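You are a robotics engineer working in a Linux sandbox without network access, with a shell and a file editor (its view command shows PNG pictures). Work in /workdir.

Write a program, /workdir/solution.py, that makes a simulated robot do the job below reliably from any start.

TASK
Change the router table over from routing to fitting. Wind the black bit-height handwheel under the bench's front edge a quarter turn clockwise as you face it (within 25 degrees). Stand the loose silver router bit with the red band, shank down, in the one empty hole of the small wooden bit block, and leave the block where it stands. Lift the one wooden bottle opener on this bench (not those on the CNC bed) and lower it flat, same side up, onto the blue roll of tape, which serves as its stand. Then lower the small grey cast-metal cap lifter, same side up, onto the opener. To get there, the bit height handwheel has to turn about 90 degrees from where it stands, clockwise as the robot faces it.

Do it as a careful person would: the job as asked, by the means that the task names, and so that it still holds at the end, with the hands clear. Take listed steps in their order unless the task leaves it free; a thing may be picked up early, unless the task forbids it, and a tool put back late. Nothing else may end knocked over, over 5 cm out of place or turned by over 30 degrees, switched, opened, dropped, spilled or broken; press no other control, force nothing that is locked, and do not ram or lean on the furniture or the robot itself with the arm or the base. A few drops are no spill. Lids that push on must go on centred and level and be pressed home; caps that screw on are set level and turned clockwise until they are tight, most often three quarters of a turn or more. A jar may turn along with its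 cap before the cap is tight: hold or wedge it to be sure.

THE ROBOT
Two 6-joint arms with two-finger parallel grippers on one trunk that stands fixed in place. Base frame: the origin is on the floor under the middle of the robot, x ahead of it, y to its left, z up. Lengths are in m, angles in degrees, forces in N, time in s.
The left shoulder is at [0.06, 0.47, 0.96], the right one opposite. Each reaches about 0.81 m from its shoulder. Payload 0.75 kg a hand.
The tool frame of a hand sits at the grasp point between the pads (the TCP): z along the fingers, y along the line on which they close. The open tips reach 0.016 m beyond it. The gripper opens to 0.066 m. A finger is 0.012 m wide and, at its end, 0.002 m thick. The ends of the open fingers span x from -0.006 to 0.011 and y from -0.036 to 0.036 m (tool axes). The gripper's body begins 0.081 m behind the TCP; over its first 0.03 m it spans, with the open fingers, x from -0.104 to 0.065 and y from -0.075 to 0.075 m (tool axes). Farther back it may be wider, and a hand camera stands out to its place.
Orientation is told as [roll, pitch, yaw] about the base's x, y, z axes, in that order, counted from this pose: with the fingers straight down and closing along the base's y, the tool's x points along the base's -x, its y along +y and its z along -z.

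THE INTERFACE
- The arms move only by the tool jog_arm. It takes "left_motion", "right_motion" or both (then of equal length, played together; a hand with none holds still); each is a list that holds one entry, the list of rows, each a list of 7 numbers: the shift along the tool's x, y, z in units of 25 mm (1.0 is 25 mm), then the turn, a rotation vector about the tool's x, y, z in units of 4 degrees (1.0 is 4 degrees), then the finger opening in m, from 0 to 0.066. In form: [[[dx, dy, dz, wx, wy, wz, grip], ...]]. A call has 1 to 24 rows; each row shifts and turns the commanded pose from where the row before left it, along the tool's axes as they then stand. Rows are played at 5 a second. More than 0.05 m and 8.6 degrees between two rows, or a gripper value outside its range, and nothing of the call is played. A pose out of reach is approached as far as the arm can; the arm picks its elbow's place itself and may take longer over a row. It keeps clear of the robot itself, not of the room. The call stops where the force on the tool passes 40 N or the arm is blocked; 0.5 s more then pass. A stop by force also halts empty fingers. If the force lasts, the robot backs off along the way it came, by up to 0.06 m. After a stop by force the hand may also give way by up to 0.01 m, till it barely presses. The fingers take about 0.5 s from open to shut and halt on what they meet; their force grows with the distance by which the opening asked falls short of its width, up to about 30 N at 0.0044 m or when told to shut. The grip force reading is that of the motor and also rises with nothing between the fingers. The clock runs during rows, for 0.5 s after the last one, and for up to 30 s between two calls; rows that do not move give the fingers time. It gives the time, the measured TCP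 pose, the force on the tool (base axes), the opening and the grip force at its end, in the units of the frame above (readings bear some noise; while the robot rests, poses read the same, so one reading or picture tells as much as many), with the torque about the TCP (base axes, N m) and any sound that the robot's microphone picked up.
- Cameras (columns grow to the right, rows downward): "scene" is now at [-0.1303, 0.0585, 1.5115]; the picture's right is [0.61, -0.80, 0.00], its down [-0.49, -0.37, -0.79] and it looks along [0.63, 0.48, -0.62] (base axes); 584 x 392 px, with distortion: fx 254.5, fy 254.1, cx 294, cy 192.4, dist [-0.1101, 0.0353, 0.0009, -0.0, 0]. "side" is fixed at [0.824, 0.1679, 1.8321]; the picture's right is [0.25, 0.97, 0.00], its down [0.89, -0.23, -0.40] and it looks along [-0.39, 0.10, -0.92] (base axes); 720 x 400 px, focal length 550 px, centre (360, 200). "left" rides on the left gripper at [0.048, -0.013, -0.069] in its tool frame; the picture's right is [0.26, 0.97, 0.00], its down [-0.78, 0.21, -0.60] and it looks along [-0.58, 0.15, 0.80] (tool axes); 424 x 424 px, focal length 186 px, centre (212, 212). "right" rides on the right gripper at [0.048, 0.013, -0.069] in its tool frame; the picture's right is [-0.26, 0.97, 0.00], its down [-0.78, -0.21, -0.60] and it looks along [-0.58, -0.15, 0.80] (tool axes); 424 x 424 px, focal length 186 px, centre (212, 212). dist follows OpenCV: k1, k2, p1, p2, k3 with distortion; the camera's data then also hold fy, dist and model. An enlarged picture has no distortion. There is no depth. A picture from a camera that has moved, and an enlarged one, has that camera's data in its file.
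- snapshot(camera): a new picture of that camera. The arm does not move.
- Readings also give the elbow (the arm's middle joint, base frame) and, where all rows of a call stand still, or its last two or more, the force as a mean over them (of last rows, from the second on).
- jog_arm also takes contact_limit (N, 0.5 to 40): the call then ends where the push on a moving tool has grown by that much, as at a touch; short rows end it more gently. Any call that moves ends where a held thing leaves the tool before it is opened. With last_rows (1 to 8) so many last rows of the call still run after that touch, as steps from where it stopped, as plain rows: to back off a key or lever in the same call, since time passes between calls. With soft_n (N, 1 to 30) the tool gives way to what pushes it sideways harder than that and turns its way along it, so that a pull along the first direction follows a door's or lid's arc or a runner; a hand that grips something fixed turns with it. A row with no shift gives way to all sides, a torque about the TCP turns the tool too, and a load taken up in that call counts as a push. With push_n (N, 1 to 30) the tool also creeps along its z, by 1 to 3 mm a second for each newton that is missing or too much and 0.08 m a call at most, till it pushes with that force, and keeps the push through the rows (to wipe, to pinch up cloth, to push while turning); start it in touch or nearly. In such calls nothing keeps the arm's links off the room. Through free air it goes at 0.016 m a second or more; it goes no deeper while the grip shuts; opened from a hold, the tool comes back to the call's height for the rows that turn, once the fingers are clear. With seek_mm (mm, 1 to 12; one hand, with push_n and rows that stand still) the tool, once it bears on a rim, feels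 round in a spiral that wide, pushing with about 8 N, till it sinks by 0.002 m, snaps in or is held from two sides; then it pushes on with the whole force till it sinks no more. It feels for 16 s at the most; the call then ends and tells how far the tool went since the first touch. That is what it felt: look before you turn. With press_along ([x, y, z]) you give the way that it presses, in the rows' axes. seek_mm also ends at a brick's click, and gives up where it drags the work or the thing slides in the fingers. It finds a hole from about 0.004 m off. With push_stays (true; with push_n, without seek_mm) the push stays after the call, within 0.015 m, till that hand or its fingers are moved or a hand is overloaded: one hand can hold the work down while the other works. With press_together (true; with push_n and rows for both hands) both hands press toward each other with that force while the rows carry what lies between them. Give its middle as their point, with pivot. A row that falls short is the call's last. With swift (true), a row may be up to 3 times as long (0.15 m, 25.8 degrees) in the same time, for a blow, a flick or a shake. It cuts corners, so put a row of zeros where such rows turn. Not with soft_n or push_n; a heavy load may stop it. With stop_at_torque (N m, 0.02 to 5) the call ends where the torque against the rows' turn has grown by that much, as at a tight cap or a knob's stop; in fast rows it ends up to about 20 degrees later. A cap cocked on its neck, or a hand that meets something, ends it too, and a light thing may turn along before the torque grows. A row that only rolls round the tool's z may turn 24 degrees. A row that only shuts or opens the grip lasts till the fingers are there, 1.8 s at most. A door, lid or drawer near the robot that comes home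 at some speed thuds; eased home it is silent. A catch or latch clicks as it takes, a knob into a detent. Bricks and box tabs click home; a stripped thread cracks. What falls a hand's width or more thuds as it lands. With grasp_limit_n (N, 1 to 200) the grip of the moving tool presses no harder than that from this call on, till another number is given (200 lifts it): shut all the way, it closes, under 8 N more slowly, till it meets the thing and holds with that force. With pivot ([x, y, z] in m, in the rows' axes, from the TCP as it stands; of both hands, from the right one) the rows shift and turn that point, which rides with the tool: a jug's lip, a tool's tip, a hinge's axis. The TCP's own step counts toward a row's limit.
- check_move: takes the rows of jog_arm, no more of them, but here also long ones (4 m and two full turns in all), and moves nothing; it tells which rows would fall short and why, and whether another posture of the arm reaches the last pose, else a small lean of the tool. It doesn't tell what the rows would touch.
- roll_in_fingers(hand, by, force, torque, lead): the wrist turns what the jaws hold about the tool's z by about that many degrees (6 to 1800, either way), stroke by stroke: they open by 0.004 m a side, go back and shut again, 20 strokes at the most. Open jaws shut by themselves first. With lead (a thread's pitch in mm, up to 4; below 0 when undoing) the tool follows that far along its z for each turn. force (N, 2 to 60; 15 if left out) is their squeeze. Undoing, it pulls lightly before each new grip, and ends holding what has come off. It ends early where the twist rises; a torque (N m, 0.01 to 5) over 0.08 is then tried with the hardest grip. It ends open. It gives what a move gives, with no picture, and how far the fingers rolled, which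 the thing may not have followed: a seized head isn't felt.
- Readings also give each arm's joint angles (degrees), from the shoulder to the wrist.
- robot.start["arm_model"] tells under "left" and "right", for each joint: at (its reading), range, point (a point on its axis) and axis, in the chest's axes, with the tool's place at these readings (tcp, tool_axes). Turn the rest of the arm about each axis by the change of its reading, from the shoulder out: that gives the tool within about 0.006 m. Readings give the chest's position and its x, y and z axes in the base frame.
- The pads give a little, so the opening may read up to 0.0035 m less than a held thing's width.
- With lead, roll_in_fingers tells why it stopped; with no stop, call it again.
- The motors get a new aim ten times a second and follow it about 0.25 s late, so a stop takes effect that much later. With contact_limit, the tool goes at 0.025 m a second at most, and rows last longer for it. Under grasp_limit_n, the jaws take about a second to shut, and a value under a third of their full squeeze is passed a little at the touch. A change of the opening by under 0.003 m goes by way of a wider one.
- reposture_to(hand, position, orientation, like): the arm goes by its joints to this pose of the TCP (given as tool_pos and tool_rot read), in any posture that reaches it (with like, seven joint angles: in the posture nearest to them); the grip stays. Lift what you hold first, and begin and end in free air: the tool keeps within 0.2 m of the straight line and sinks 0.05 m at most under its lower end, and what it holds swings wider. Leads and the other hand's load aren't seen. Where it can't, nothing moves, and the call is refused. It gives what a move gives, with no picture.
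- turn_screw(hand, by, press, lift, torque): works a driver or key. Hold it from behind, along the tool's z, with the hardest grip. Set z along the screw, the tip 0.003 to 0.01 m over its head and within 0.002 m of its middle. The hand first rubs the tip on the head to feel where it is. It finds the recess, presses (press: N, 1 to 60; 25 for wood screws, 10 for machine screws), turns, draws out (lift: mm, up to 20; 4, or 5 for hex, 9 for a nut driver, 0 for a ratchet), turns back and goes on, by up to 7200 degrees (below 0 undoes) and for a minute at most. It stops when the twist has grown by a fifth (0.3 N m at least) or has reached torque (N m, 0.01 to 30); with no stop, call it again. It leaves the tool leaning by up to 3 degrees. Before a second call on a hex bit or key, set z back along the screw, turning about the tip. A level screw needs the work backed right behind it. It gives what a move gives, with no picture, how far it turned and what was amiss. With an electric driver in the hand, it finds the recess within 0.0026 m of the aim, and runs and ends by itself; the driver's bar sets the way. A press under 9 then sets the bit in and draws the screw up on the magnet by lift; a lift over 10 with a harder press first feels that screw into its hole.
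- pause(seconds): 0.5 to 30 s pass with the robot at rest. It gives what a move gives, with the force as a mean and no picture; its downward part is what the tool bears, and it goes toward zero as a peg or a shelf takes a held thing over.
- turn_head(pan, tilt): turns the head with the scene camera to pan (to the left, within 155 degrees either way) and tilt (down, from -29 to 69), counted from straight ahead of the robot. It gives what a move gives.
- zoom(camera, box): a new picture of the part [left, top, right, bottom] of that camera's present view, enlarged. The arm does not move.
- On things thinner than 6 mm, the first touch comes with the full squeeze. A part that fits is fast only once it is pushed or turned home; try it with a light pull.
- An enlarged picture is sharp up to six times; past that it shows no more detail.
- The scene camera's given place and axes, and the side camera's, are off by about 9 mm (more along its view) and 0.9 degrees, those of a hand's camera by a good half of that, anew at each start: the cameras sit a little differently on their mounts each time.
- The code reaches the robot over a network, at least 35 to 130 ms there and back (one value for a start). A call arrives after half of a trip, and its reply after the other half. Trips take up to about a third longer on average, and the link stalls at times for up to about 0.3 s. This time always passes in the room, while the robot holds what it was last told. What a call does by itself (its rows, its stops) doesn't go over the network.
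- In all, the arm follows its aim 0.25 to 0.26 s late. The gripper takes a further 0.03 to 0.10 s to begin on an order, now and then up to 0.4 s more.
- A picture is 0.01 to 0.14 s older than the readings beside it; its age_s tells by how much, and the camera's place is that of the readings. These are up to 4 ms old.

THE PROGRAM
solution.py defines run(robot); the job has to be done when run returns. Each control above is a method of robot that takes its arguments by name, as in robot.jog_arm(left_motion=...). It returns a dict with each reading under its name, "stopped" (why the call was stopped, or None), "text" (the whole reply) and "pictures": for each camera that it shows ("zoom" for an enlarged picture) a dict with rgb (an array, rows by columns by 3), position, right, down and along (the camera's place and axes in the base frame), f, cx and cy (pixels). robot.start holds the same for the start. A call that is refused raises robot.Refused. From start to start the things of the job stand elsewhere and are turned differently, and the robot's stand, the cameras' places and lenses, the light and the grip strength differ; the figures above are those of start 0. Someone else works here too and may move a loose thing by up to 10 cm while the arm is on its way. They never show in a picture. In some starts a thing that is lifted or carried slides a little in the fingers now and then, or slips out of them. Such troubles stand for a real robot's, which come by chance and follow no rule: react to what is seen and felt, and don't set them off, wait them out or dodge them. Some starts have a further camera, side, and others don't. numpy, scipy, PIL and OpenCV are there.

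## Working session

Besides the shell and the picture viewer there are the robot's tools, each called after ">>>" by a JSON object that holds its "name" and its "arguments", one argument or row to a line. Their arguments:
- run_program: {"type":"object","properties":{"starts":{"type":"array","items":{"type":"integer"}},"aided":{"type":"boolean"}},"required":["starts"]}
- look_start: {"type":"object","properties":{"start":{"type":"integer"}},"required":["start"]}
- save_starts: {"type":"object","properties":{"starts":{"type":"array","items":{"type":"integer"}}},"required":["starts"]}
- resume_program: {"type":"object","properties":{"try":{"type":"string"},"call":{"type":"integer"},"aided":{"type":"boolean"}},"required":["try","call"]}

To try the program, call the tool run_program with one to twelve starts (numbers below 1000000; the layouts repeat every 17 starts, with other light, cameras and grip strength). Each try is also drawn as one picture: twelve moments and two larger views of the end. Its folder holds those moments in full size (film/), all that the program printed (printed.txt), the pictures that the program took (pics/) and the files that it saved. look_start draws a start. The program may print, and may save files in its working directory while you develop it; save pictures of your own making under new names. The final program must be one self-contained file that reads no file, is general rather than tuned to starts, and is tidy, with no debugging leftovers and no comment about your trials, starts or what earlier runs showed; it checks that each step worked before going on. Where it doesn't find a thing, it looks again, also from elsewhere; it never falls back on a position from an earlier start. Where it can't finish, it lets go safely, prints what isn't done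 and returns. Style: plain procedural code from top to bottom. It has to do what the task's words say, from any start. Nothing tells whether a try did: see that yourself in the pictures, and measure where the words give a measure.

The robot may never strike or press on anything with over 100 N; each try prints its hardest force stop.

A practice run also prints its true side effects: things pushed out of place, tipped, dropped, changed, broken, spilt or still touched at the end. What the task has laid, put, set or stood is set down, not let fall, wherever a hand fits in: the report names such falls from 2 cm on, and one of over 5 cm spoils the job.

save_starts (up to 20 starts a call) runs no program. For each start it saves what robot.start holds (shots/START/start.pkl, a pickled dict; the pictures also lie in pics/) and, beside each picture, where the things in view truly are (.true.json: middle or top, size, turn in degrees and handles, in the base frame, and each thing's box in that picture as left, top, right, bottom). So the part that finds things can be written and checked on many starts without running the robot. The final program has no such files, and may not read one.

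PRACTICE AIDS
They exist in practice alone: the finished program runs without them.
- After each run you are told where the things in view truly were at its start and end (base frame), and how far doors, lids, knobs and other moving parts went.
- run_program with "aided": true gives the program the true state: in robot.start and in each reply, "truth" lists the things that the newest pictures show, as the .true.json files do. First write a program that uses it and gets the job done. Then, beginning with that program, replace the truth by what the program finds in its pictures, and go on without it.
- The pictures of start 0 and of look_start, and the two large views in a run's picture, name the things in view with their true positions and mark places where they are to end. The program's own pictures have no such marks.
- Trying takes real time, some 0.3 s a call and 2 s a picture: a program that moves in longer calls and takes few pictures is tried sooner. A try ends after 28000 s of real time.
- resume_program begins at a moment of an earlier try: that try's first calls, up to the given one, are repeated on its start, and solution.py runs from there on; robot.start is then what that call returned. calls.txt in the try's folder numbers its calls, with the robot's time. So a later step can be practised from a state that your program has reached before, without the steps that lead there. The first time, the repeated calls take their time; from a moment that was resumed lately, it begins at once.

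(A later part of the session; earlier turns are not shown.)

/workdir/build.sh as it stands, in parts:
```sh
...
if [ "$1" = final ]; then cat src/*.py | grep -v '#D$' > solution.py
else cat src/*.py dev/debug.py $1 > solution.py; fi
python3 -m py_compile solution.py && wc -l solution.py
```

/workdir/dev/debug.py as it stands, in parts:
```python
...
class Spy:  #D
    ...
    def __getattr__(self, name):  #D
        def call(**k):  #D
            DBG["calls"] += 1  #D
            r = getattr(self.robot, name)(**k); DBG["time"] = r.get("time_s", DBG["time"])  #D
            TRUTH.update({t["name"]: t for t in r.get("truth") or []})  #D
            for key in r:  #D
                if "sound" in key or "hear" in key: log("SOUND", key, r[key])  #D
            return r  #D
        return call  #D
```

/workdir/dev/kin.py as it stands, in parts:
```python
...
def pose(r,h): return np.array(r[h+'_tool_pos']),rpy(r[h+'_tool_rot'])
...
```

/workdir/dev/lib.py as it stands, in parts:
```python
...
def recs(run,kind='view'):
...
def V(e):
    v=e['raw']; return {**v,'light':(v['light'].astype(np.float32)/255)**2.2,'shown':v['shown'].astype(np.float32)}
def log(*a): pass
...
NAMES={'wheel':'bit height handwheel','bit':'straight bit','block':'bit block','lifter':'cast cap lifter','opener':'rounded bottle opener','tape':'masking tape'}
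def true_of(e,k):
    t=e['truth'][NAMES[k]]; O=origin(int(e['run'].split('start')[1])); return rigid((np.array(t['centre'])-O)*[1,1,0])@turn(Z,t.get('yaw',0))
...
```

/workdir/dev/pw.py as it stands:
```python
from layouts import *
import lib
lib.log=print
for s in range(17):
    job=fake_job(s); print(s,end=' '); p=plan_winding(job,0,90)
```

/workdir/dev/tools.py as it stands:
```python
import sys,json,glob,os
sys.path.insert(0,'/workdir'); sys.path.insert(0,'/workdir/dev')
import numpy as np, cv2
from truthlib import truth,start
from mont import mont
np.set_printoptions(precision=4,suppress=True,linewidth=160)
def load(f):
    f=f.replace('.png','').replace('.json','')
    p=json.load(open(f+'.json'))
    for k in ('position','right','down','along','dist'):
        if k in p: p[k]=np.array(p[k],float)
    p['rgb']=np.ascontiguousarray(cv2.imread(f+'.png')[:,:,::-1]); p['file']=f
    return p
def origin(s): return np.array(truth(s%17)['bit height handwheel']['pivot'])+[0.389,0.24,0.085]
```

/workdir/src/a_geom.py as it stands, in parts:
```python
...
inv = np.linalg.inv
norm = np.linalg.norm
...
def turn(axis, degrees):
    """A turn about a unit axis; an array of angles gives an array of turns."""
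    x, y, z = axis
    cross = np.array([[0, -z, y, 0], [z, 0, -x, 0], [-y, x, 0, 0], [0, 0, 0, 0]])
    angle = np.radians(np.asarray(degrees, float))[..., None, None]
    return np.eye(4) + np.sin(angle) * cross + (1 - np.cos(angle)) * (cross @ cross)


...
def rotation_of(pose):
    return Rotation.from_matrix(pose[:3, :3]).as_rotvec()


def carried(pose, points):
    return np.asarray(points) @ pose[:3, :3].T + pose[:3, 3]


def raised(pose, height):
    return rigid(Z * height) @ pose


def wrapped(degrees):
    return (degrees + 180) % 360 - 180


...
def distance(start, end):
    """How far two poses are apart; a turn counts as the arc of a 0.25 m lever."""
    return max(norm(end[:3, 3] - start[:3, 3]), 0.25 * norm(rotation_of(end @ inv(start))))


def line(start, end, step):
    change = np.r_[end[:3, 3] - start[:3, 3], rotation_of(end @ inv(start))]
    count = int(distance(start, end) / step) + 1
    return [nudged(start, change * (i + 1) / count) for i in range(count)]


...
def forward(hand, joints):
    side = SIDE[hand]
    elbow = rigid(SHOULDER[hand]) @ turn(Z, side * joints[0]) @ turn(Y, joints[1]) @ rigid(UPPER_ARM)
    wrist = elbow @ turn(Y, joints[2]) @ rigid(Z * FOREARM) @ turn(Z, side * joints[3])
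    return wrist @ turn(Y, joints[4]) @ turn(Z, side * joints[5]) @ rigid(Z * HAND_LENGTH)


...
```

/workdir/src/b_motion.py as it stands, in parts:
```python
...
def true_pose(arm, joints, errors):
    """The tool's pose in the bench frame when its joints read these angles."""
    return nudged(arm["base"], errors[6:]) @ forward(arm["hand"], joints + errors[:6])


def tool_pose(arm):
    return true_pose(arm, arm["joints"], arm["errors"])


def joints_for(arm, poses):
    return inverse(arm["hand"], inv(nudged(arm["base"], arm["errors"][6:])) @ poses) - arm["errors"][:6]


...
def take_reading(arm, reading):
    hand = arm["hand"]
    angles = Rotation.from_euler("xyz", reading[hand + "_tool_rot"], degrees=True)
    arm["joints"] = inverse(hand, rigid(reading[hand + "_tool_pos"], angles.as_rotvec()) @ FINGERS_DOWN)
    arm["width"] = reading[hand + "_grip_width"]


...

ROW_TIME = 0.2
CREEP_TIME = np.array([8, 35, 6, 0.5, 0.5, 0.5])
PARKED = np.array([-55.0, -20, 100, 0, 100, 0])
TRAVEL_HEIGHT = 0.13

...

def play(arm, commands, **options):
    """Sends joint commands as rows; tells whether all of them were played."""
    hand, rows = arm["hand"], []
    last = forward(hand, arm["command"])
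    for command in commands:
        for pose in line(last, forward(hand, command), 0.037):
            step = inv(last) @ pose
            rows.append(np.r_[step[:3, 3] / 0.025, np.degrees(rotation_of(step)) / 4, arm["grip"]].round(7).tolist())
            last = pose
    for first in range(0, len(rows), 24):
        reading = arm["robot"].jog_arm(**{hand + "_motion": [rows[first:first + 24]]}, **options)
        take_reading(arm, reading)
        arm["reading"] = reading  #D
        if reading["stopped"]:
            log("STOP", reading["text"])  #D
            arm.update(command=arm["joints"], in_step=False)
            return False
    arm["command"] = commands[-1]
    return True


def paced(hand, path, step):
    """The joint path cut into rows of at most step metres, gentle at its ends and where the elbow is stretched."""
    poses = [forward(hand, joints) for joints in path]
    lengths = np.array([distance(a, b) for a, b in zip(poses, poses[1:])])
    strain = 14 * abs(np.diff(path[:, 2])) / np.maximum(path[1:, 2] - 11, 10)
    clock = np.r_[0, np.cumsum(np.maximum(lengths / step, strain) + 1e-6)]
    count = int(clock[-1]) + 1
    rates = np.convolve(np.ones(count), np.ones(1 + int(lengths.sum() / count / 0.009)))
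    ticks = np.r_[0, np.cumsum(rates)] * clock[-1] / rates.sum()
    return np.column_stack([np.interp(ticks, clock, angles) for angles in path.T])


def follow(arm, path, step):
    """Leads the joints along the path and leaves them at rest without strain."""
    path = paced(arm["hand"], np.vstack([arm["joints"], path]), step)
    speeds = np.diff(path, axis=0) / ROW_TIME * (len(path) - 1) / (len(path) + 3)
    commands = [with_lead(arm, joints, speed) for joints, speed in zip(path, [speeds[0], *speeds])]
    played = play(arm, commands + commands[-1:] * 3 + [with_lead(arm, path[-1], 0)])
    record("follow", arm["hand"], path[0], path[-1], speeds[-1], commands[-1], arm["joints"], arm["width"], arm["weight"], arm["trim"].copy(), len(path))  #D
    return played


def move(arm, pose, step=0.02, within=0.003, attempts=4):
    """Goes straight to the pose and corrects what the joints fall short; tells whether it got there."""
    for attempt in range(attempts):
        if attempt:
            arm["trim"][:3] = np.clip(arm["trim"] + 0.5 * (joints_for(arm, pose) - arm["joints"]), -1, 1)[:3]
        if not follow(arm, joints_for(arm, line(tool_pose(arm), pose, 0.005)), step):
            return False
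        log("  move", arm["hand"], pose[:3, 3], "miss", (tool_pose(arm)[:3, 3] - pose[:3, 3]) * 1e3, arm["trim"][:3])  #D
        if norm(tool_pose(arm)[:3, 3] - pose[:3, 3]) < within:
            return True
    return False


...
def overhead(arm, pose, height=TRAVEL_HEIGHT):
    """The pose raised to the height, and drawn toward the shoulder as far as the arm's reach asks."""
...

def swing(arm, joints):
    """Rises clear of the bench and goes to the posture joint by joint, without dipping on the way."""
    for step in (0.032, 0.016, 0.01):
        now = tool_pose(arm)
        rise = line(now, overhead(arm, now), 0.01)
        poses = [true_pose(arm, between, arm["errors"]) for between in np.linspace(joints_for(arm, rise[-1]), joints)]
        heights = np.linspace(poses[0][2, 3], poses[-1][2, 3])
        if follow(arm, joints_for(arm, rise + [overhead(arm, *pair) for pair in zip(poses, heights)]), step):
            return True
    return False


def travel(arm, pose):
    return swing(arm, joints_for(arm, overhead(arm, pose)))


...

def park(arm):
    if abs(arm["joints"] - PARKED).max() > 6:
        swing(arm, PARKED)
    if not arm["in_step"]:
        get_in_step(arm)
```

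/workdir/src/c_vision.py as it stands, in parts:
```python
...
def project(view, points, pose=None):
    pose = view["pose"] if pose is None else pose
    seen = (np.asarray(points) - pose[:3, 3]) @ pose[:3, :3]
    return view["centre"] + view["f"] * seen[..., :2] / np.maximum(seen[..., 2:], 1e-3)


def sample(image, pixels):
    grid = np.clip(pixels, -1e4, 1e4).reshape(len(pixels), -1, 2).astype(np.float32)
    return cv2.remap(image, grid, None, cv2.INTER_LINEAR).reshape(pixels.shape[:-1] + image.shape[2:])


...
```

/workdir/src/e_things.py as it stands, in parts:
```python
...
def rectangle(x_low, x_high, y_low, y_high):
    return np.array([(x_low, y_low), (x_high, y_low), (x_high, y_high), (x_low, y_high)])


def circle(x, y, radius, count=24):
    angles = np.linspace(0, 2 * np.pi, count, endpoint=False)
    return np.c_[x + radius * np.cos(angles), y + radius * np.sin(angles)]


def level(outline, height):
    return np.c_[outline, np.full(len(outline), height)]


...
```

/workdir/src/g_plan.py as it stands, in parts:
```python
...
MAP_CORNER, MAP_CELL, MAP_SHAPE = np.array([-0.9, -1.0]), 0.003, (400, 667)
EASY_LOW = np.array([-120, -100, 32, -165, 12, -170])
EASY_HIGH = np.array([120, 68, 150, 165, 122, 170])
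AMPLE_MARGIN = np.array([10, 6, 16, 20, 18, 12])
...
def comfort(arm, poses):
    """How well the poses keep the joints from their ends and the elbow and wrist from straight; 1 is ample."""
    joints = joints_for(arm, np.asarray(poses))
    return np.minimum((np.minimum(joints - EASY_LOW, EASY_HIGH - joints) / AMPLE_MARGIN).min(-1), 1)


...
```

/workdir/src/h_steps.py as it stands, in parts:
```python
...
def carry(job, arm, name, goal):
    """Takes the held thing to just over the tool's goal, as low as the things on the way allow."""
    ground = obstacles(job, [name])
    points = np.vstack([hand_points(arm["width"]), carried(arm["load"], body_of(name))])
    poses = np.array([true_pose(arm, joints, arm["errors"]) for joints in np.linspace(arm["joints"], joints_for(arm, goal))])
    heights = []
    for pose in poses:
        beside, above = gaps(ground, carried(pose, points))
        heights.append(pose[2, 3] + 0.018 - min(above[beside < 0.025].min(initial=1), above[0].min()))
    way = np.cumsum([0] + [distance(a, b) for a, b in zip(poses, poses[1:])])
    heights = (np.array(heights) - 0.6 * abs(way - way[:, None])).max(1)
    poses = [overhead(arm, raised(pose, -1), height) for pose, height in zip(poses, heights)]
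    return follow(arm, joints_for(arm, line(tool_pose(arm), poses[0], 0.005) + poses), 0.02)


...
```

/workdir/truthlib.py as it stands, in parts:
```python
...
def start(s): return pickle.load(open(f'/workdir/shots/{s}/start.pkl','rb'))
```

>>> {"name": "run_program", "arguments": {
  "starts": [11,13,16,3],
  "aided": true
}}

```text
start 11: the program crashed; ended at 24 s after 15 calls; force stops 1, the hardest at 40 N; side effects: none; picture: runs/016_start11/film.png
truly, at the start (base frame, m): bit height handwheel middle [0.525, -0.01, 0.749], turned to -0.0 degrees (shut 0.0, open 360.0); straight bit middle [0.622, 0.292, 0.834], turned 90.0 degrees; fourth bit hole top [0.67, 0.174, 0.838], turned 0.0 degrees; rounded bottle opener middle [0.564, 0.569, 0.839], turned 89.0 degrees; masking tape middle [0.737, 0.564, 0.842], turned 10.0 degrees; cast cap lifter middle [0.645, 0.365, 0.841], turned -160.0 degrees; ball-nose bit middle [0.67, 0.198, 0.871], turned 0.0 degrees
truly, at the end (base frame, m): bit height handwheel middle [0.525, -0.01, 0.749], turned to -0.0 degrees (shut 0.0, open 360.0); straight bit middle [0.622, 0.292, 0.834], turned 90.0 degrees; fourth bit hole top [0.67, 0.174, 0.838], turned 0.0 degrees; rounded bottle opener middle [0.564, 0.569, 0.839], turned 89.0 degrees; masking tape middle [0.737, 0.564, 0.842], turned 10.0 degrees; cast cap lifter middle [0.645, 0.365, 0.841], turned -160.0 degrees
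truly, parts that move: bit height handwheel turns from 0 (shut) to 360 (open) degrees: -0 at the start, -0 to -0 on the way, -0 at the end
Traceback (most recent call last):
  File "solution.py", line 844, in run
    job['things']={k:true_of(k) for k in SOLIDS}
                     ~~~~~~~^^^
  File "solution.py", line 834, in true_of
    t=TRUTH[N[k]]; return rigid((np.array(t['centre'])-ORIGIN())*[1,1,0])@turn(Z,t['yaw']-(90 if k=='bit' else 0))
      ~~~~~^^^^^^
KeyError: 'bit block'

start 13: the program ran to its end; ended at 87 s after 46 calls; force stops 1, the hardest at 66 N; side effects: none; picture: runs/016_start13/film.png
truly, at the start (base frame, m): bit height handwheel middle [0.325, -0.51, 0.749], turned to -0.0 degrees (shut 0.0, open 360.0); straight bit middle [0.422, -0.207, 0.834], turned 90.0 degrees; fourth bit hole top [0.47, -0.326, 0.838], turned 0.0 degrees; rounded bottle opener middle [0.425, 0.187, 0.839], turned 179.0 degrees; masking tape middle [0.541, -0.005, 0.842], turned -90.0 degrees; cast cap lifter middle [0.516, -0.146, 0.841], turned -171.0 degrees; v-groove bit middle [0.47, -0.278, 0.869], turned 0.0 degrees; ball-nose bit middle [0.47, -0.302, 0.871], turned 0.0 degrees; end mill middle [0.47, -0.254, 0.871], turned 0.0 degrees; bit block middle [0.47, -0.29, 0.845], turned -90.0 degrees
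truly, at the end (base frame, m): bit height handwheel middle [0.325, -0.514, 0.745], turned to 87.6 degrees (shut 0.0, open 360.0); straight bit middle [0.422, -0.207, 0.834], turned 90.0 degrees; fourth bit hole top [0.47, -0.326, 0.838], turned 0.0 degrees; rounded bottle opener middle [0.425, 0.187, 0.839], turned 179.0 degrees; masking tape middle [0.541, -0.005, 0.842], turned -90.0 degrees; cast cap lifter middle [0.516, -0.146, 0.841], turned -171.0 degrees
truly, parts that move: bit height handwheel turns from 0 (shut) to 360 (open) degrees: -0 at the start, -0 to 87.6 on the way, 87.6 at the end; infeed featherboard knob turns from 0 (shut) to 180 (open) degrees: 0 at the start, 0 to 0 on the way, 0 at the end; guide bearing turns from 0 (shut) to 360 (open) degrees: 0 at the start, 0 to 0 on the way, 0 at the end; round-over bit turns from 0 (shut) to 360 (open) degrees: 0 at the start, 0 to 0 on the way, 0 at the end; infeed featherboard slides from 0 (shut) to 22 (open) mm: 0 at the start, 0 to 0 on the way, 0 at the end; router switch turns from 0 (shut) to 30 (open) degrees: -0 at the start, -0 to -0 on the way, -0 at the end; router fence slides from 0 (shut) to 113 (open) mm: 0 at the start, 0 to 0 on the way, 0 at the end
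-0.0
87.6 [ 0.9195  1.0151 -0.0165]
87.6 86.6

start 16: the program ran to its end; ended at 62 s after 38 calls; force stops 0; side effects: none; picture: runs/016_start16/film.png
truly, at the start (base frame, m): bit height handwheel middle [0.275, -0.26, 0.749], turned to -0.0 degrees (shut 0.0, open 360.0); straight bit middle [0.372, 0.043, 0.834], turned 90.0 degrees; fourth bit hole top [0.42, -0.076, 0.838], turned 0.0 degrees; rounded bottle opener middle [0.35, 0.31, 0.839], turned -90.0 degrees; masking tape middle [0.491, 0.245, 0.842], turned -90.0 degrees; cast cap lifter middle [0.375, 0.114, 0.841], turned 179.0 degrees; v-groove bit middle [0.42, -0.028, 0.869], turned 0.0 degrees; ball-nose bit middle [0.42, -0.052, 0.871], turned 0.0 degrees; end mill middle [0.42, -0.004, 0.871], turned 0.0 degrees; bit block middle [0.42, -0.04, 0.845], turned -90.0 degrees; round-over bit middle [0.675, -0.02, 0.826], turned to 0.0 degrees (shut 0.0, open 360.0); infeed featherboard knob middle [0.766, -0.17, 0.918], turned to 0.0 degrees (shut 0.0, open 180.0)
truly, at the end (base frame, m): bit height handwheel middle [0.275, -0.264, 0.745], turned to 86.3 degrees (shut 0.0, open 360.0); straight bit middle [0.372, 0.043, 0.834], turned 90.0 degrees; fourth bit hole top [0.42, -0.076, 0.838], turned 0.0 degrees; rounded bottle opener middle [0.35, 0.31, 0.839], turned -90.0 degrees; masking tape middle [0.491, 0.245, 0.842], turned -90.0 degrees; cast cap lifter middle [0.375, 0.114, 0.841], turned 179.0 degrees
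truly, parts that move: bit height handwheel turns from 0 (shut) to 360 (open) degrees: -0 at the start, -0 to 86.3 on the way, 86.3 at the end; round-over bit turns from 0 (shut) to 360 (open) degrees: 0 at the start, 0 to 0 on the way, 0 at the end; infeed featherboard knob turns from 0 (shut) to 180 (open) degrees: 0 at the start, 0 to 0 on the way, 0 at the end; sander switch slides from 0 (shut) to 14 (open) mm: 0 at the start, 0 to 0 on the way, 0 at the end; infeed featherboard slides from 0 (shut) to 22 (open) mm: 0 at the start, 0 to 0 on the way, 0 at the end; router switch turns from 0 (shut) to 30 (open) degrees: -0 at the start, -0 to -0 on the way, -0 at the end; router fence slides from 0 (shut) to 113 (open) mm: 0 at the start, 0 to 0 on the way, 0 at the end; sander pad turns from 0 (shut) to 360 (open) degrees: -0 at the start, -0 to -0 on the way, -0 at the end
-0.0
86.3 [-0.468   1.9759  1.5208]
86.3 62.4

start 3: the program ran to its end; ended at 58 s after 37 calls; force stops 0; side effects: none; picture: runs/016_start3/film.png
truly, at the start (base frame, m): bit height handwheel middle [0.325, -0.31, 0.749], turned to -0.0 degrees (shut 0.0, open 360.0); straight bit middle [0.422, -0.007, 0.834], turned 90.0 degrees; fourth bit hole top [0.47, -0.126, 0.838], turned 0.0 degrees; rounded bottle opener middle [0.4, 0.26, 0.839], turned -90.0 degrees; masking tape middle [0.56, 0.295, 0.842], turned 101.0 degrees; cast cap lifter middle [0.472, 0.062, 0.841], turned -110.0 degrees; v-groove bit middle [0.47, -0.078, 0.869], turned 0.0 degrees; ball-nose bit middle [0.47, -0.102, 0.871], turned 0.0 degrees; end mill middle [0.47, -0.054, 0.871], turned 0.0 degrees; bit block middle [0.47, -0.09, 0.845], turned -90.0 degrees; round-over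 bit middle [0.725, -0.07, 0.826], turned to 0.0 degrees (shut 0.0, open 360.0)
truly, at the end (base frame, m): bit height handwheel middle [0.325, -0.314, 0.745], turned to 88.1 degrees (shut 0.0, open 360.0); straight bit middle [0.422, -0.007, 0.834], turned 90.0 degrees; fourth bit hole top [0.47, -0.126, 0.838], turned 0.0 degrees; rounded bottle opener middle [0.4, 0.26, 0.839], turned -90.0 degrees; masking tape middle [0.56, 0.295, 0.842], turned 101.0 degrees; cast cap lifter middle [0.472, 0.062, 0.841], turned -110.0 degrees
truly, parts that move: bit height handwheel turns from 0 (shut) to 360 (open) degrees: -0 at the start, -0 to 88.1 on the way, 88.1 at the end; round-over bit turns from 0 (shut) to 360 (open) degrees: 0 at the start, 0 to 0 on the way, 0 at the end; infeed featherboard knob turns from 0 (shut) to 180 (open) degrees: 0 at the start, 0 to 0 on the way, 0 at the end; infeed featherboard slides from 0 (shut) to 22 (open) mm: 0 at the start, 0 to 0 on the way, 0 at the end; router switch turns from 0 (shut) to 30 (open) degrees: -0 at the start, -0 to -0 on the way, -0 at the end; sander switch slides from 0 (shut) to 14 (open) mm: 0 at the start, 0 to 0 on the way, 0 at the end; router fence slides from 0 (shut) to 113 (open) mm: 0 at the start, 0 to 0 on the way, 0 at the end
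-0.0
88.0 [1.7871 2.7085 1.7618]
88.1 58.2
```

```bash
cd /workdir; for s in 11 13; do echo == $s; cut -c1-420 runs/016_start$s/log.txt | grep -v "^left_\(moment\|grip\|grasp\|elbow\)\|^right_\(moment\|grip\|grasp\|elbow\)\|^chest\|^head"; done; head -8 runs/016_start11/calls.txt; cat runs/016_start3/calls.txt | tr '\n' ';'; cat runs/016_start3/log.txt
```

```text
== 11
   3    5.9 STOP time_s: 5.9
left_tool_pos: [0.2031, 0.6745, 1.1151]
left_tool_rot: [-0.2, -0.1, 54.8]
left_ft_force: [-0.8, 1.3, 1.4]
left_joint angles: [-55.1, -19.9, 0.0, 99.8, 0.2, 100.1, -0.4]
right_tool_pos: [0.2889, 0.0083, 1.0321]
right_tool_rot: [0.3, -0.1, 0.1]
right_ft_force: [-16.2, -31.0, -13.3]
right_joint angles: [64.4, 40.8, 0.0, 33.1, 0.1, 105.9, 64.3]
right joints allow a turn about the tool's z of: [110.0, -240.0]
stops so far: 1, the hardest at 40 N
stopped in row 3 (right hand): the force on the tool passed its limit at 40 N (the readings are from after the stop); the commanded pose is now the measured one
  13   23.7 head 0.8986 [-0.0384 -0.0397  0.0097  0.0188 -0.0119  0.0216]
== 13
  11   17.6 head 0.9551 [-0.0095 -0.0041  0.0045  0.0052 -0.0044  0.0037]
  14   17.6 plan wheel 0.2302 (np.int64(1), array([-10,   0, 180]))
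  18   26.2 mount right 0.8645 [ 0.0018  0.0037 -0.0041  0.0049  0.003  -0.0043]
  19   26.2   look right 111 0.9565 [11.0962  2.7048  0.7149] [ 1.7365 -0.4712 -2.7348]
  21   30.8   look right 254 0.6473 [1.7437 0.1577 0.1094] [-0.0641  0.0876  0.0192]
  24   37.3   look right 56 1.0 [ 0.6668 -0.7075 -0.4023] [ 0.025  -0.0953  0.0189]
  26   41.0   move right [-0.4435 -0.2079 -0.0104] miss [2.5506 0.3912 1.8552] [0. 0. 0.]
  27   42.9   move right [-0.4435 -0.2079 -0.0104] miss [1.3428 0.8964 0.8493] [-0.0271  0.1268  0.142 ]
  28   45.5   move right [-0.4435 -0.2148 -0.0498] miss [2.2581 1.1282 0.8687] [-0.0271  0.1268  0.142 ]
  32   52.2   move right [-0.4426 -0.2568 -0.0198] miss [-0.9354  1.4343  0.3972] [-0.0271  0.1268  0.142 ]
  38   57.3 STOP time_s: 57.3
left_tool_pos: [0.203, 0.6741, 1.1136]
left_tool_rot: [0.0, 0.1, 54.9]
left_ft_force: [0.9, 2.6, 4.3]
left_joint angles: [-55.0, -19.8, 0.0, 100.1, 0.0, 99.9, -0.2]
right_tool_pos: [0.2939, -0.5542, 0.7996]
right_tool_rot: [13.2, 2.2, -171.5]
right_ft_force: [-4.1, 0.1, 2.6]
right_joint angles: [-10.4, 3.3, 0.0, 147.5, -28.2, 25.5, -173.5]
right joints allow a turn about the tool's z of: [340.0, 0.0]
stops so far: 1, the hardest at 66 N
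stopped in row 4 (right hand): the force on the tool passed its limit at 66 N (the readings are from after the stop); the commanded pose is now the measured one
  39   59.9 STOP time_s: 59.9
left_tool_pos: [0.203, 0.6741, 1.1134]
left_tool_rot: [0.0, 0.1, 54.9]
left_ft_force: [1.3, 2.9, 2.5]
left_joint angles: [-55.0, -19.8, 0.0, 100.1, 0.0, 99.9, -0.2]
right_tool_pos: [0.2783, -0.5482, 0.8252]
right_tool_rot: [11.6, 5.2, 159.9]
right_ft_force: [-3.9, 2.3, 4.4]
right_joint angles: [-9.0, -3.4, 0.0, 147.4, -22.0, 35.0, -150.4]
right joints allow a turn about the tool's z of: [320.0, -20.0]
stops so far: 2, the hardest at 66 N
stopped in row 10 (right hand): the arm was blocked (hand on something outside); the commanded pose is now the measured one
1 4.0 s jog_arm
2 4.8 s reposture_to
3 5.9 s jog_arm
4 11.3 s jog_arm
5 16.6 s jog_arm
6 20.6 s jog_arm
7 21.4 s reposture_to
8 22.4 s turn_head
1 5.6 s jog_arm;2 7.2 s jog_arm;3 7.9 s reposture_to;4 13.3 s jog_arm;5 14.9 s jog_arm;6 15.7 s reposture_to;7 16.7 s turn_head;8 16.7 s snapshot;9 18.1 s turn_head;10 18.1 s snapshot;11 18.4 s zoom;12 18.4 s zoom;13 18.6 s zoom;14 18.6 s zoom;15 18.7 s zoom;16 24.7 s jog_arm;17 25.8 s jog_arm;18 25.8 s zoom;19 27.1 s jog_arm;20 27.2 s zoom;21 27.4 s snapshot;22 31.6 s jog_arm;23 31.7 s snapshot;24 36.5 s jog_arm;25 36.6 s snapshot;26 36.7 s zoom;27 40.3 s jog_arm;28 42.8 s jog_arm;29 42.9 s snapshot;30 46.5 s jog_arm;31 46.5 s snapshot;32 49.0 s jog_arm;33 52.6 s jog_arm;34 52.7 s snapshot;35 52.8 s zoom;36 58.2 s jog_arm;37 58.3 s zoom;  12   18.1 head 0.947 [ 0.0117 -0.0027 -0.0051  0.0094  0.0014 -0.0064]
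  15   18.1 plan wheel 0.5461 (np.int64(1), array([-20, -15,   0]))
  20   27.1 mount right 0.89 [ 0.0011  0.0077 -0.0102 -0.003   0.0014  0.0061]
  21   27.1   look right 141 0.9474 [0.0657 5.4118 0.7635] [0.5179 0.884  0.4871]
  23   31.6   look right 314 0.4695 [0.7284 0.264  0.3389] [-0.1151  0.0172 -0.0097]
  25   36.5   look right 227 0.9276 [-0.4237  1.0484 -0.12  ] [ 0.2915 -0.0446 -0.0448]
  27   40.3   move right [-0.4523 -0.1993 -0.0139] miss [-0.6154  0.122   0.6649] [0. 0. 0.]
  28   42.8   move right [-0.4419 -0.2126 -0.0502] miss [-0.2717  2.0265  0.5791] [0. 0. 0.]
  32   49.0   move right [-0.4506 -0.2469 -0.0214] miss [1.3252 2.2116 1.8549] [0. 0. 0.]
  34   52.6   look right 227 0.9234 [ 0.1625 -0.1189 -0.1559] [ 0.0513 -0.0088  0.0133]
```

```bash
cd /workdir; cat runs/016_start13/calls.txt | tr '\n' ';'; cat > dev/t.py <<'E'
from lib import *
for r in recs('016_start13','follow'): print(r[0],r[1].round(1),r[2].round(1),r[5].round(1),r[-1])
E
python3 dev/t.py; python3 - <<'E'
import pickle
s=pickle.load(open('/workdir/shots/13/start.pkl','rb')); print([(j.get('range')) for j in s['arm_model']['right']['joints']] if 'joints' in s['arm_model']['right'] else s['arm_model']['right'])
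E
```

```text
1 5.5 s jog_arm;2 8.6 s jog_arm;3 9.4 s reposture_to;4 14.1 s jog_arm;5 14.9 s reposture_to;6 16.1 s turn_head;7 16.2 s snapshot;8 17.6 s turn_head;9 17.7 s snapshot;10 18.1 s zoom;11 18.2 s zoom;12 18.5 s zoom;13 18.6 s zoom;14 18.8 s zoom;15 24.4 s jog_arm;16 24.6 s zoom;17 26.2 s jog_arm;18 26.4 s zoom;19 26.6 s snapshot;20 30.8 s jog_arm;21 30.9 s snapshot;22 36.5 s jog_arm;23 37.3 s jog_arm;24 37.4 s snapshot;25 37.6 s zoom;26 41.0 s jog_arm;27 42.9 s jog_arm;28 45.5 s jog_arm;29 45.7 s snapshot;30 49.4 s jog_arm;31 49.5 s snapshot;32 52.2 s jog_arm;33 53.9 s jog_arm;34 54.7 s jog_arm;35 55.6 s jog_arm;36 55.7 s snapshot;37 55.8 s zoom;38 57.3 s jog_arm;39 59.9 s jog_arm;40 65.4 s jog_arm;41 70.8 s jog_arm;42 76.3 s jog_arm;43 81.7 s jog_arm;44 85.7 s jog_arm;45 86.6 s reposture_to;46 86.7 s zoom;left [ 63.6  36.4  43.1   0.1 101.5  63.4] [-55. -20. 100.   0. 100.   0.] [-56.7 -19.4 100.3   1.3  99.6  -1.5] 32
right [ 26.6 -12.6  92.8  -0.1 100.3  26.5] [-55. -20. 100.   0. 100.  -0.] [-56.  -19.6  99.8   0.8  99.9  -0.8] 16
right [-55.4 -19.7  99.9   0.4 100.   -0.3] [-0.2 25.8 73.3  0.  90.9  0. ] [-0.3 25.7 73.3 -0.  91.  -0. ] 18
right [-0.3 25.5 73.6 -0.1 90.8 -0. ] [ 12.5  16.1  88.6  -2.   85.8 -46.6] [ 12.6  15.9  88.8  -2.2  85.4 -46.5] 13
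right [ 12.7  15.8  89.   -2.3  85.4 -46.5] [   8.1  -22.1  132.6  -12.5   71.5 -170.6] [   8.1  -22.   132.6  -12.5   71.4 -170.7] 21
right [   8.1  -22.2  132.8  -12.5   71.5 -170.8] [   8.3   -1.7  146.7  -18.4   38.  -160.7] [   8.3   -2.   146.5  -18.4   38.1 -160.6] 10
right [   8.3   -2.   146.5  -18.4   38.1 -160.6] [   8.3   -1.7  146.7  -18.4   38.  -160.7] [   8.5   -1.8  146.6  -18.4   38.  -160.4] 2
right [   8.5   -1.8  146.6  -18.4   38.  -160.4] [   6.5    7.4  148.2  -24.1   27.7 -155.8] [   6.7    7.3  147.9  -24.    27.9 -155.7] 6
right [   6.7    7.3  147.9  -24.    27.9 -155.7] [  -6.4    9.7  148.3  -28.    23.4 -164.5] [  -6.1    9.8  148.2  -28.    23.5 -164.3] 11
right [  -6.1    9.8  148.2  -28.    23.5 -164.3] [  -4.3    0.3  147.3  -20.5   33.5 -171. ] [  -4.1   -0.1  147.6  -20.3   33.4 -171. ] 6
right [  -4.1   -0.1  147.6  -20.3   33.4 -171. ] [   8.3  -22.2  132.6  -12.5   71.8 -170.4] [  -2.4   -9.9  144.8  -17.2   45.8 -175.2] 58
right [  -2.5  -10.1  145.   -17.3   45.7 -175.2] [-55. -20. 100.   0. 100.  -0.] [ -10.4    3.4  147.4  -28.3   25.5 -173.3] 40
right [ -10.4    3.4  147.4  -28.3   25.5 -173.3] [-55. -20. 100.   0. 100.  -0.] [  -9.1   -3.3  147.4  -21.9   35.1 -150.5] 45
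right [  -9.1   -3.3  147.4  -21.9   35.1 -150.5] [-55. -20. 100.   0. 100.  -0.] [-54.9 -20.  100.3   0.2  99.6   0.1] 109
{'at': [26.57, -12.59, 0.0, 92.81, -0.07, 100.36, 26.44], 'range': [[-175.0, 175.0], [-104.0, 70.0], [0.0, 0.0], [2.0, 178.0], [-175.0, 175.0], [-105.0, 126.0], [-175.0, 175.0]], 'point': [[0.06, -0.47, -0.048], [0.06, -0.47, 0.0], [0.06, -0.47, 0.0], [0.0535, -0.4733, 0.3058], [0.2298, -0.3851, 0.3397], [0.3179, -0.341, 0.3567], [0.317, -0.3416, 0.252]], 'axis': [[0.0, 0.0, 1.0], [-0.4473, 0.8944, 0.0], [0.0, 0.0, 0.0], [-0.4473, 0.8944, 0.0], [0.8814, 0.4408, 0.1699], [-0.4472, 0.8945, -0.0012], [-0.0084, -0.0055, -1.0]], 'slides': [False, False, False, False, False, False, False], 'tcp': [0.3163, -0.3421, 0.157], 'tool_axes': [[-1.0, -0.0014, 0.0076], [-0.0014, 1.0, -0.0055], [-0.0076, -0.0055, -1.0]]}
```

View /workdir/runs/016_start13/film.png

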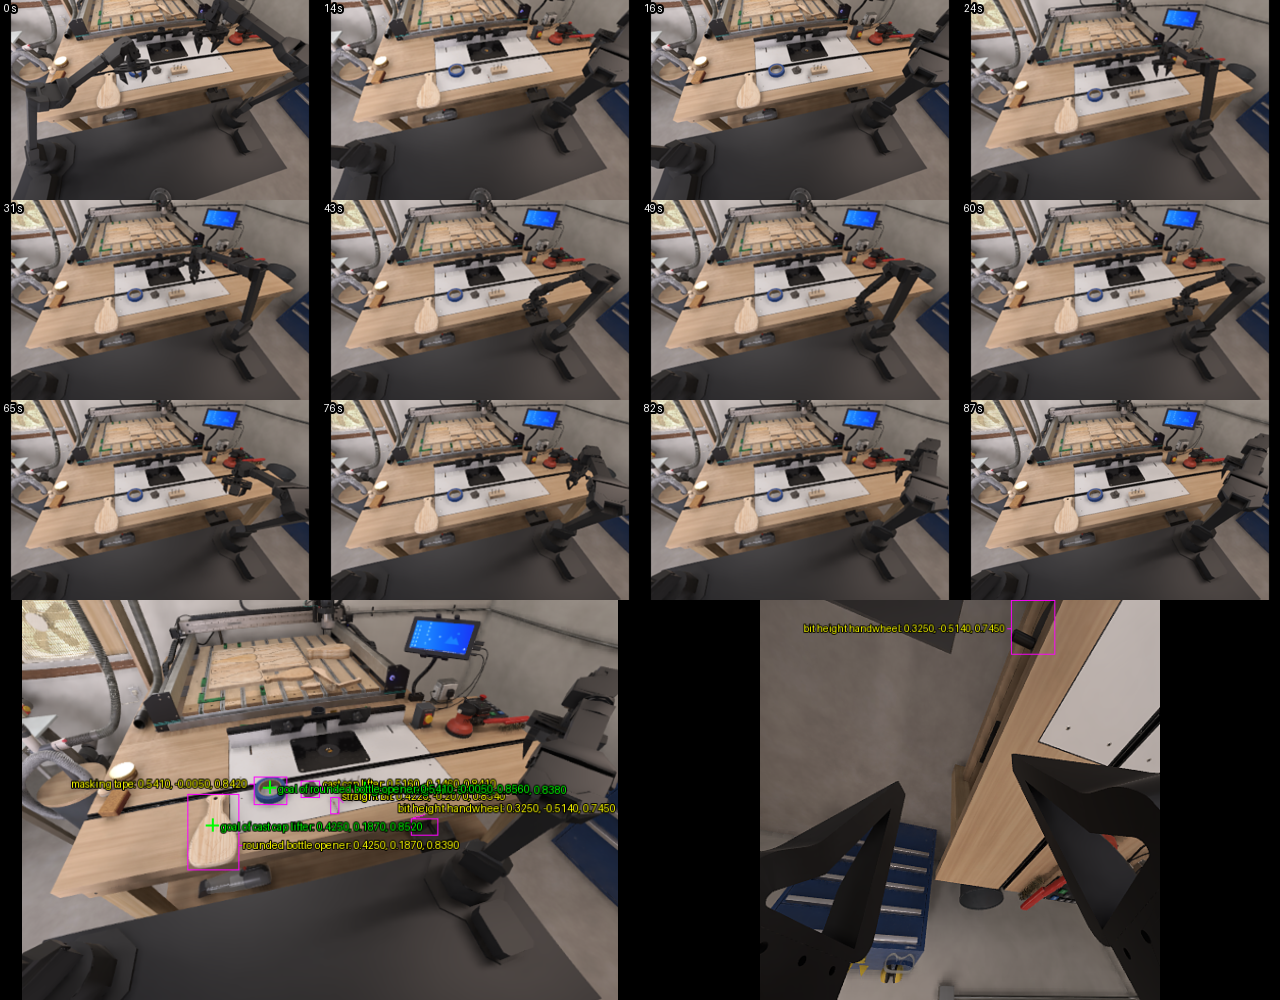

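```bash
cd /workdir; python3 - <<'E'
s=open('src/b_motion.py').read()
a=s.index('def play('); b=s.index('def paced')
s=s[:a]+'''def play(arm, commands, **options):
    """Sends joint commands as rows; tells whether all of them were played."""
    hand = arm["hand"]
    poses = [forward(hand, arm["command"])]
    for command in commands:
        poses += line(poses[-1], forward(hand, command), 0.037)
    for first in range(0, len(poses) - 1, 24):
        part = np.array(poses[first:first + 25])
        rows = [np.r_[step[:3, 3] / 0.025, np.degrees(rotation_of(step)) / 4, arm["grip"]].round(7).tolist()
                for step in inv(part[:-1]) @ part[1:]]
        reading = arm["robot"].jog_arm(**{hand + "_motion": [rows]}, **options)
        take_reading(arm, reading)
        arm["reading"] = reading  #D
        if reading["stopped"] or "short" in reading["text"] or distance(part[-1], forward(hand, arm["joints"])) > 0.06:
            log("STOP", arm["joints"], distance(part[-1], forward(hand, arm["joints"])), reading["text"].splitlines()[-1])  #D
            arm.update(command=arm["joints"], in_step=False)
            return False
    arm["command"] = commands[-1]
    return True


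def joint_path(arm, poses):
    """The joint angles along the poses, without jumps and within the joints' ranges."""
    path = np.unwrap(np.vstack([arm["joints"], joints_for(arm, poses)]), period=360, axis=0)
    return np.clip(path[1:], JOINT_LOW, JOINT_HIGH)


'''+s[b:]
s=s.replace('''def follow(arm, path, step):
    """Leads the joints along the path and leaves them at rest without strain."""
    path = paced(arm["hand"], np.vstack([arm["joints"], path]), step)''','''def follow(arm, poses, step):
    """Leads the tool along the poses and leaves the joints at rest without strain."""
    path = paced(arm["hand"], np.vstack([arm["joints"], joint_path(arm, poses)]), step)''')
s=s.replace("follow(arm, joints_for(arm, line(tool_pose(arm), pose, 0.005)), step)","follow(arm, line(tool_pose(arm), pose, 0.005), step)")
s=s.replace('''        if norm(tool_pose(arm)[:3, 3] - pose[:3, 3]) < within:
            return True''','''        if norm(tool_pose(arm)[:3, 3] - pose[:3, 3]) < within:
            return distance(tool_pose(arm), pose) < within + 0.02''')
a=s.index('def swing('); b=s.index('def travel')
s=s[:a]+'''def swing(arm, joints):
    """Rises clear of the bench and goes to the posture joint by joint, without dipping on the way."""
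    for step in (0.032, 0.02, 0.012):
        rise = line(tool_pose(arm), overhead(arm, tool_pose(arm)), 0.01)
        poses = [true_pose(arm, between, arm["errors"]) for between in np.linspace(joint_path(arm, rise)[-1], joints)]
        heights = np.linspace(poses[0][2, 3], poses[-1][2, 3])
        if follow(arm, rise + [overhead(arm, pose, height) for pose, height in zip(poses, heights)], step):
            return True
    return False


'''+s[b:]
s=s.replace('''def park(arm):
''','''def park(arm):
    """Swings the arm out of the view. A stretched arm folds joint by joint, or its friction reads as a blow."""
    if arm["joints"][2] < 36 and tool_pose(arm)[2, 3] > TRAVEL_HEIGHT:
        for change in ([0, -15, 0, 0, 15, 0], [0, 0, 22, 0, -22, 0]):
            follow(arm, [true_pose(arm, arm["joints"] + change, arm["errors"])], 0.03)
''')
s=s.replace('ROW_TIME = 0.2\n','''ROW_TIME = 0.2
JOINT_LOW = np.array([-173, -100, 14, -173, -103, -173])
JOINT_HIGH = np.array([173, 69, 175, 173, 124, 173])
''')
open('src/b_motion.py','w').write(s)
s=open('src/h_steps.py').read()
s=s.replace("follow(arm, joints_for(arm, line(tool_pose(arm), poses[0], 0.005) + poses), 0.02)","follow(arm, line(tool_pose(arm), poses[0], 0.005) + poses, 0.02)")
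open('src/h_steps.py','w').write(s)
s=open('src/g_plan.py').read()
s=s.replace('''    joints = joints_for(arm, np.asarray(poses))
    return np.minimum((np.minimum(joints - EASY_LOW, EASY_HIGH - joints) / AMPLE_MARGIN).min(-1), 1)''','''    joints, above = joints_for(arm, np.asarray(poses)), joints_for(arm, raised(np.asarray(poses), 0.1))
    margins = np.minimum(joints - EASY_LOW, EASY_HIGH - joints)
    above = joints + wrapped(above - joints)
    margins[..., 3:] = np.minimum(margins, np.minimum(above - EASY_LOW, EASY_HIGH - above))[..., 3:]
    return np.minimum((margins / AMPLE_MARGIN).min(-1), 1)''')
s=s.replace('"""How well the poses keep the joints from their ends and the elbow and wrist from straight; 1 is ample."""','"""How far the joints stay from their ends and from straight, in the poses and above them; 1 is ample."""')
s=s.replace("-165, 12, -170]","-160, 12, -165]").replace("165, 122, 170]","160, 122, 165]")
open('src/g_plan.py','w').write(s)
s=open('dev/debug.py').read()
s=s.replace('''            return r  #D''','''            extra = [l for l in r.get("text", "").splitlines() if not l.startswith(("left", "right", "time_s", "chest", "head", "stops so"))]  #D
            if extra and name not in ("snapshot", "zoom"): log("TEXT", name, extra)  #D
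            return r  #D''')
open('dev/debug.py','w').write(s)
E
python3 dev/pw.py | cut -c1-90
cat > dev/t.py <<'E'
from lib import *
R=recs('01[456]*')
W=np.array([(x,y,0) for x in np.arange(-0.32,-0.16,0.02) for y in np.arange(-0.39,0.4,0.02)])
P={'tape':level(circle(0,0,0.048),0.025),'opener':level(circle(0.05,0,0.03),0.019),'block':level(rectangle(-0.05,0.05,-0.015,0.015),0.03),'lifter':level(circle(0,0,0.015),0.003),'bit':np.array([(0.0035,0,0.006)])}
def col(v,p): 
    px=project(v,p)[:,None]; ok=sample(v['shown'],px)[:,0]>0.5
    return np.median(sample(v['light'],px)[ok,0],0) if ok.any() else np.full(3,np.nan)
def feat(c): l=np.log(c+0.01); return np.array([l.mean(),l[0]-l[1],l[1]-l[2]]).round(2)
for e in R:
    v=V(e)
    if e['tag']=='scene' or e['tag'].startswith('hw'): w=col(v,W); wood=col(v,np.array([(-0.37,y,0) for y in np.arange(-.4,.2,.02)]))
    if e['tag']=='scene': print('\n',e['run'],w.round(2),'wood',feat(wood/w),end=' ')
    k=e['tag'][2:]
    if e['tag'][:2] in('s_','h_') and k in P and NAMES[k] in e['truth']:
        T=true_of(e,k)@turn(Z,-90 if k=='bit' else 0); print(e['tag'],feat(col(v,carried(T,P[k]))/w),end=' ')
E
python3 dev/t.py
```

```text
0 plan wheel 0.95 (np.int64(0), array([-10, -15, 180]))
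1 plan wheel 0.95 (np.int64(1), array([-10, -15, 180]))
2 plan wheel 0.8833333333333333 (np.int64(1), array([-20, -20,   0]))
3 plan wheel 0.5461162936672551 (np.int64(1), array([-20, -15,   0]))
4 plan wheel 0.95 (np.int64(1), array([-10, -15, 180]))
5 plan wheel 0.5461162936672551 (np.int64(1), array([-20, -15,   0]))
6 plan wheel 0.6718880221095268 (np.int64(1), array([-10, -15,   0]))
7 plan wheel 0.6718880221095268 (np.int64(1), array([-10, -15,   0]))
8 plan wheel 0.95 (np.int64(1), array([-10, -15, 180]))
9 plan wheel 0.95 (np.int64(1), array([-10, -15, 180]))
10 plan wheel 0.8833333333333333 (np.int64(1), array([-20, -20,   0]))
11 plan wheel 0.9 (np.int64(0), array([-10, -30,   0]))
12 plan wheel 0.8833333333333333 (np.int64(1), array([-20, -20,   0]))
13 plan wheel 0.09404647194582658 (np.int64(1), array([ 10,   0, 180]))
14 plan wheel 0.8947098592767624 (np.int64(1), array([-10, -20,  90]))
15 plan wheel 0.95 (np.int64(1), array([-10, -15, 180]))
16 plan wheel 0.3096182903984825 (np.int64(1), array([  0,   0, 180]))

 014_start13 [0.89 0.74 0.67] wood [-0.75  0.35  0.49] s_bit [-1.79  1.35  0.12] s_block [-0.5   0.24  0.35] s_lifter [-2.57  0.1   0.04] s_opener [-0.3   0.21  0.24] s_tape [-1.86 -0.63 -1.07] h_opener [-0.26  0.28  0.29] h_opener [0.01 0.24 0.3 ] h_opener [-0.35  0.22  0.26] h_bit [-1.75  1.54  0.19] h_bit [-1.49  1.61  0.23] h_bit [nan nan nan] h_block [-0.33  0.27  0.36] h_block [-0.06  0.23  0.36] h_block [-0.11  0.23  0.36] h_lifter [-1.58  0.09  0.09] h_lifter [-2.94  0.04  0.07] h_lifter [-1.87  0.11  0.08] h_tape [-1.3  -0.53 -0.98] h_tape [-1.61 -0.54 -1.  ] h_tape [-1.47 -0.57 -1.03] 
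 014_start6 [0.61 0.63 0.65] wood [-0.63  0.32  0.36] s_bit [-1.56  1.39  0.01] s_block [-0.19  0.24  0.29] s_lifter [-2.    0.05  0.06] s_opener [-0.03  0.2   0.24] s_tape [-1.24 -0.56 -0.96] h_bit [-0.89  0.95 -0.07] h_bit [-0.54  0.81  0.02] h_bit [-2.24  2.01  0.21] h_block [-0.18  0.2   0.35] h_block [-0.03  0.25  0.31] h_block [-0.11  0.24  0.31] h_lifter [-1.2   0.01  0.11] h_lifter [-1.2   0.01 -0.03] h_lifter [-2.52  0.03  0.12] h_opener [-0.02  0.21  0.1 ] h_opener [-0.2   0.06  0.05] h_opener [-0.02  0.22  0.28] h_tape [-1.11 -0.62 -1.07] h_tape [-0.72 -0.77 -1.17] h_tape [-1.59 -0.83 -1.23] h_bit [-0.34  0.7   0.01] h_bit [nan nan nan] h_bit [-1.13  1.05  0.  ] h_block [-0.07  0.2   0.28] h_block [-0.07  0.22  0.3 ] h_block [-0.22  0.23  0.31] 
 015_start0 [0.43 0.43 0.39] wood [-0.67  0.34  0.45] s_bit [-1.85  1.24  0.2 ] s_block [-0.17  0.24  0.31] s_lifter [-2.18  0.16  0.13] s_opener [-0.01  0.22  0.28] s_tape [-1.56 -0.7  -1.13] 
 015_start1 [0.87 0.68 0.57] wood [-0.56  0.37  0.47] s_bit [-1.22  1.18  0.1 ] s_block [-0.29  0.27  0.34] s_lifter [-3.08  0.15  0.11] s_opener [-0.07  0.15  0.28] s_tape [-1.88 -0.64 -1.05] 
 015_start10 [0.58 0.58 0.54] wood [-0.63  0.32  0.44] s_bit [-1.52  1.32  0.16] s_block [-0.18  0.24  0.33] s_lifter [-1.69  0.08  0.1 ] s_opener [0.07 0.19 0.26] s_tape [-1.29 -0.58 -0.99] 
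 015_start11 [0.51 0.43 0.39] wood [-0.41  0.17  0.38] s_bit [-1.31  0.89  0.09] 
 015_start16 [0.58 0.62 0.58] wood [-0.67  0.34  0.42] s_bit [-1.03  0.98  0.05] s_block [-0.14  0.25  0.3 ] s_lifter [-1.38  0.09  0.05] s_opener [-0.02  0.22  0.25] s_tape [-1.32 -0.58 -1.02] 
 015_start5 [0.7  0.61 0.54] wood [-0.7   0.35  0.45] s_bit [-1.74  1.57  0.15] s_block [-0.29  0.24  0.34] s_lifter [-1.79  0.14  0.06] s_opener [-0.18  0.23  0.26] s_tape [-1.55 -0.55 -1.05] 
 015_start8 [0.87 0.82 0.72] wood [-0.62  0.33  0.44] s_bit [-1.86  1.27  0.26] s_block [-0.23  0.24  0.34] s_lifter [-3.55  0.14  0.14] s_opener [-0.03  0.13  0.26] s_tape [-1.24 -0.4  -0.88] 
 015_start9 [0.91 0.81 0.77] wood [-0.6   0.37  0.44] s_bit [-1.27  0.78  0.06] 
 016_start11 [0.59 0.58 0.58] wood [-0.59  0.33  0.43] 
 016_start13 [0.89 0.74 0.67] wood [-0.75  0.34  0.49] 
 016_start16 [0.58 0.62 0.58] wood [-0.66  0.34  0.42] 
 016_start3 [0.72 0.72 0.69] wood [-0.63  0.32  0.41] 
```

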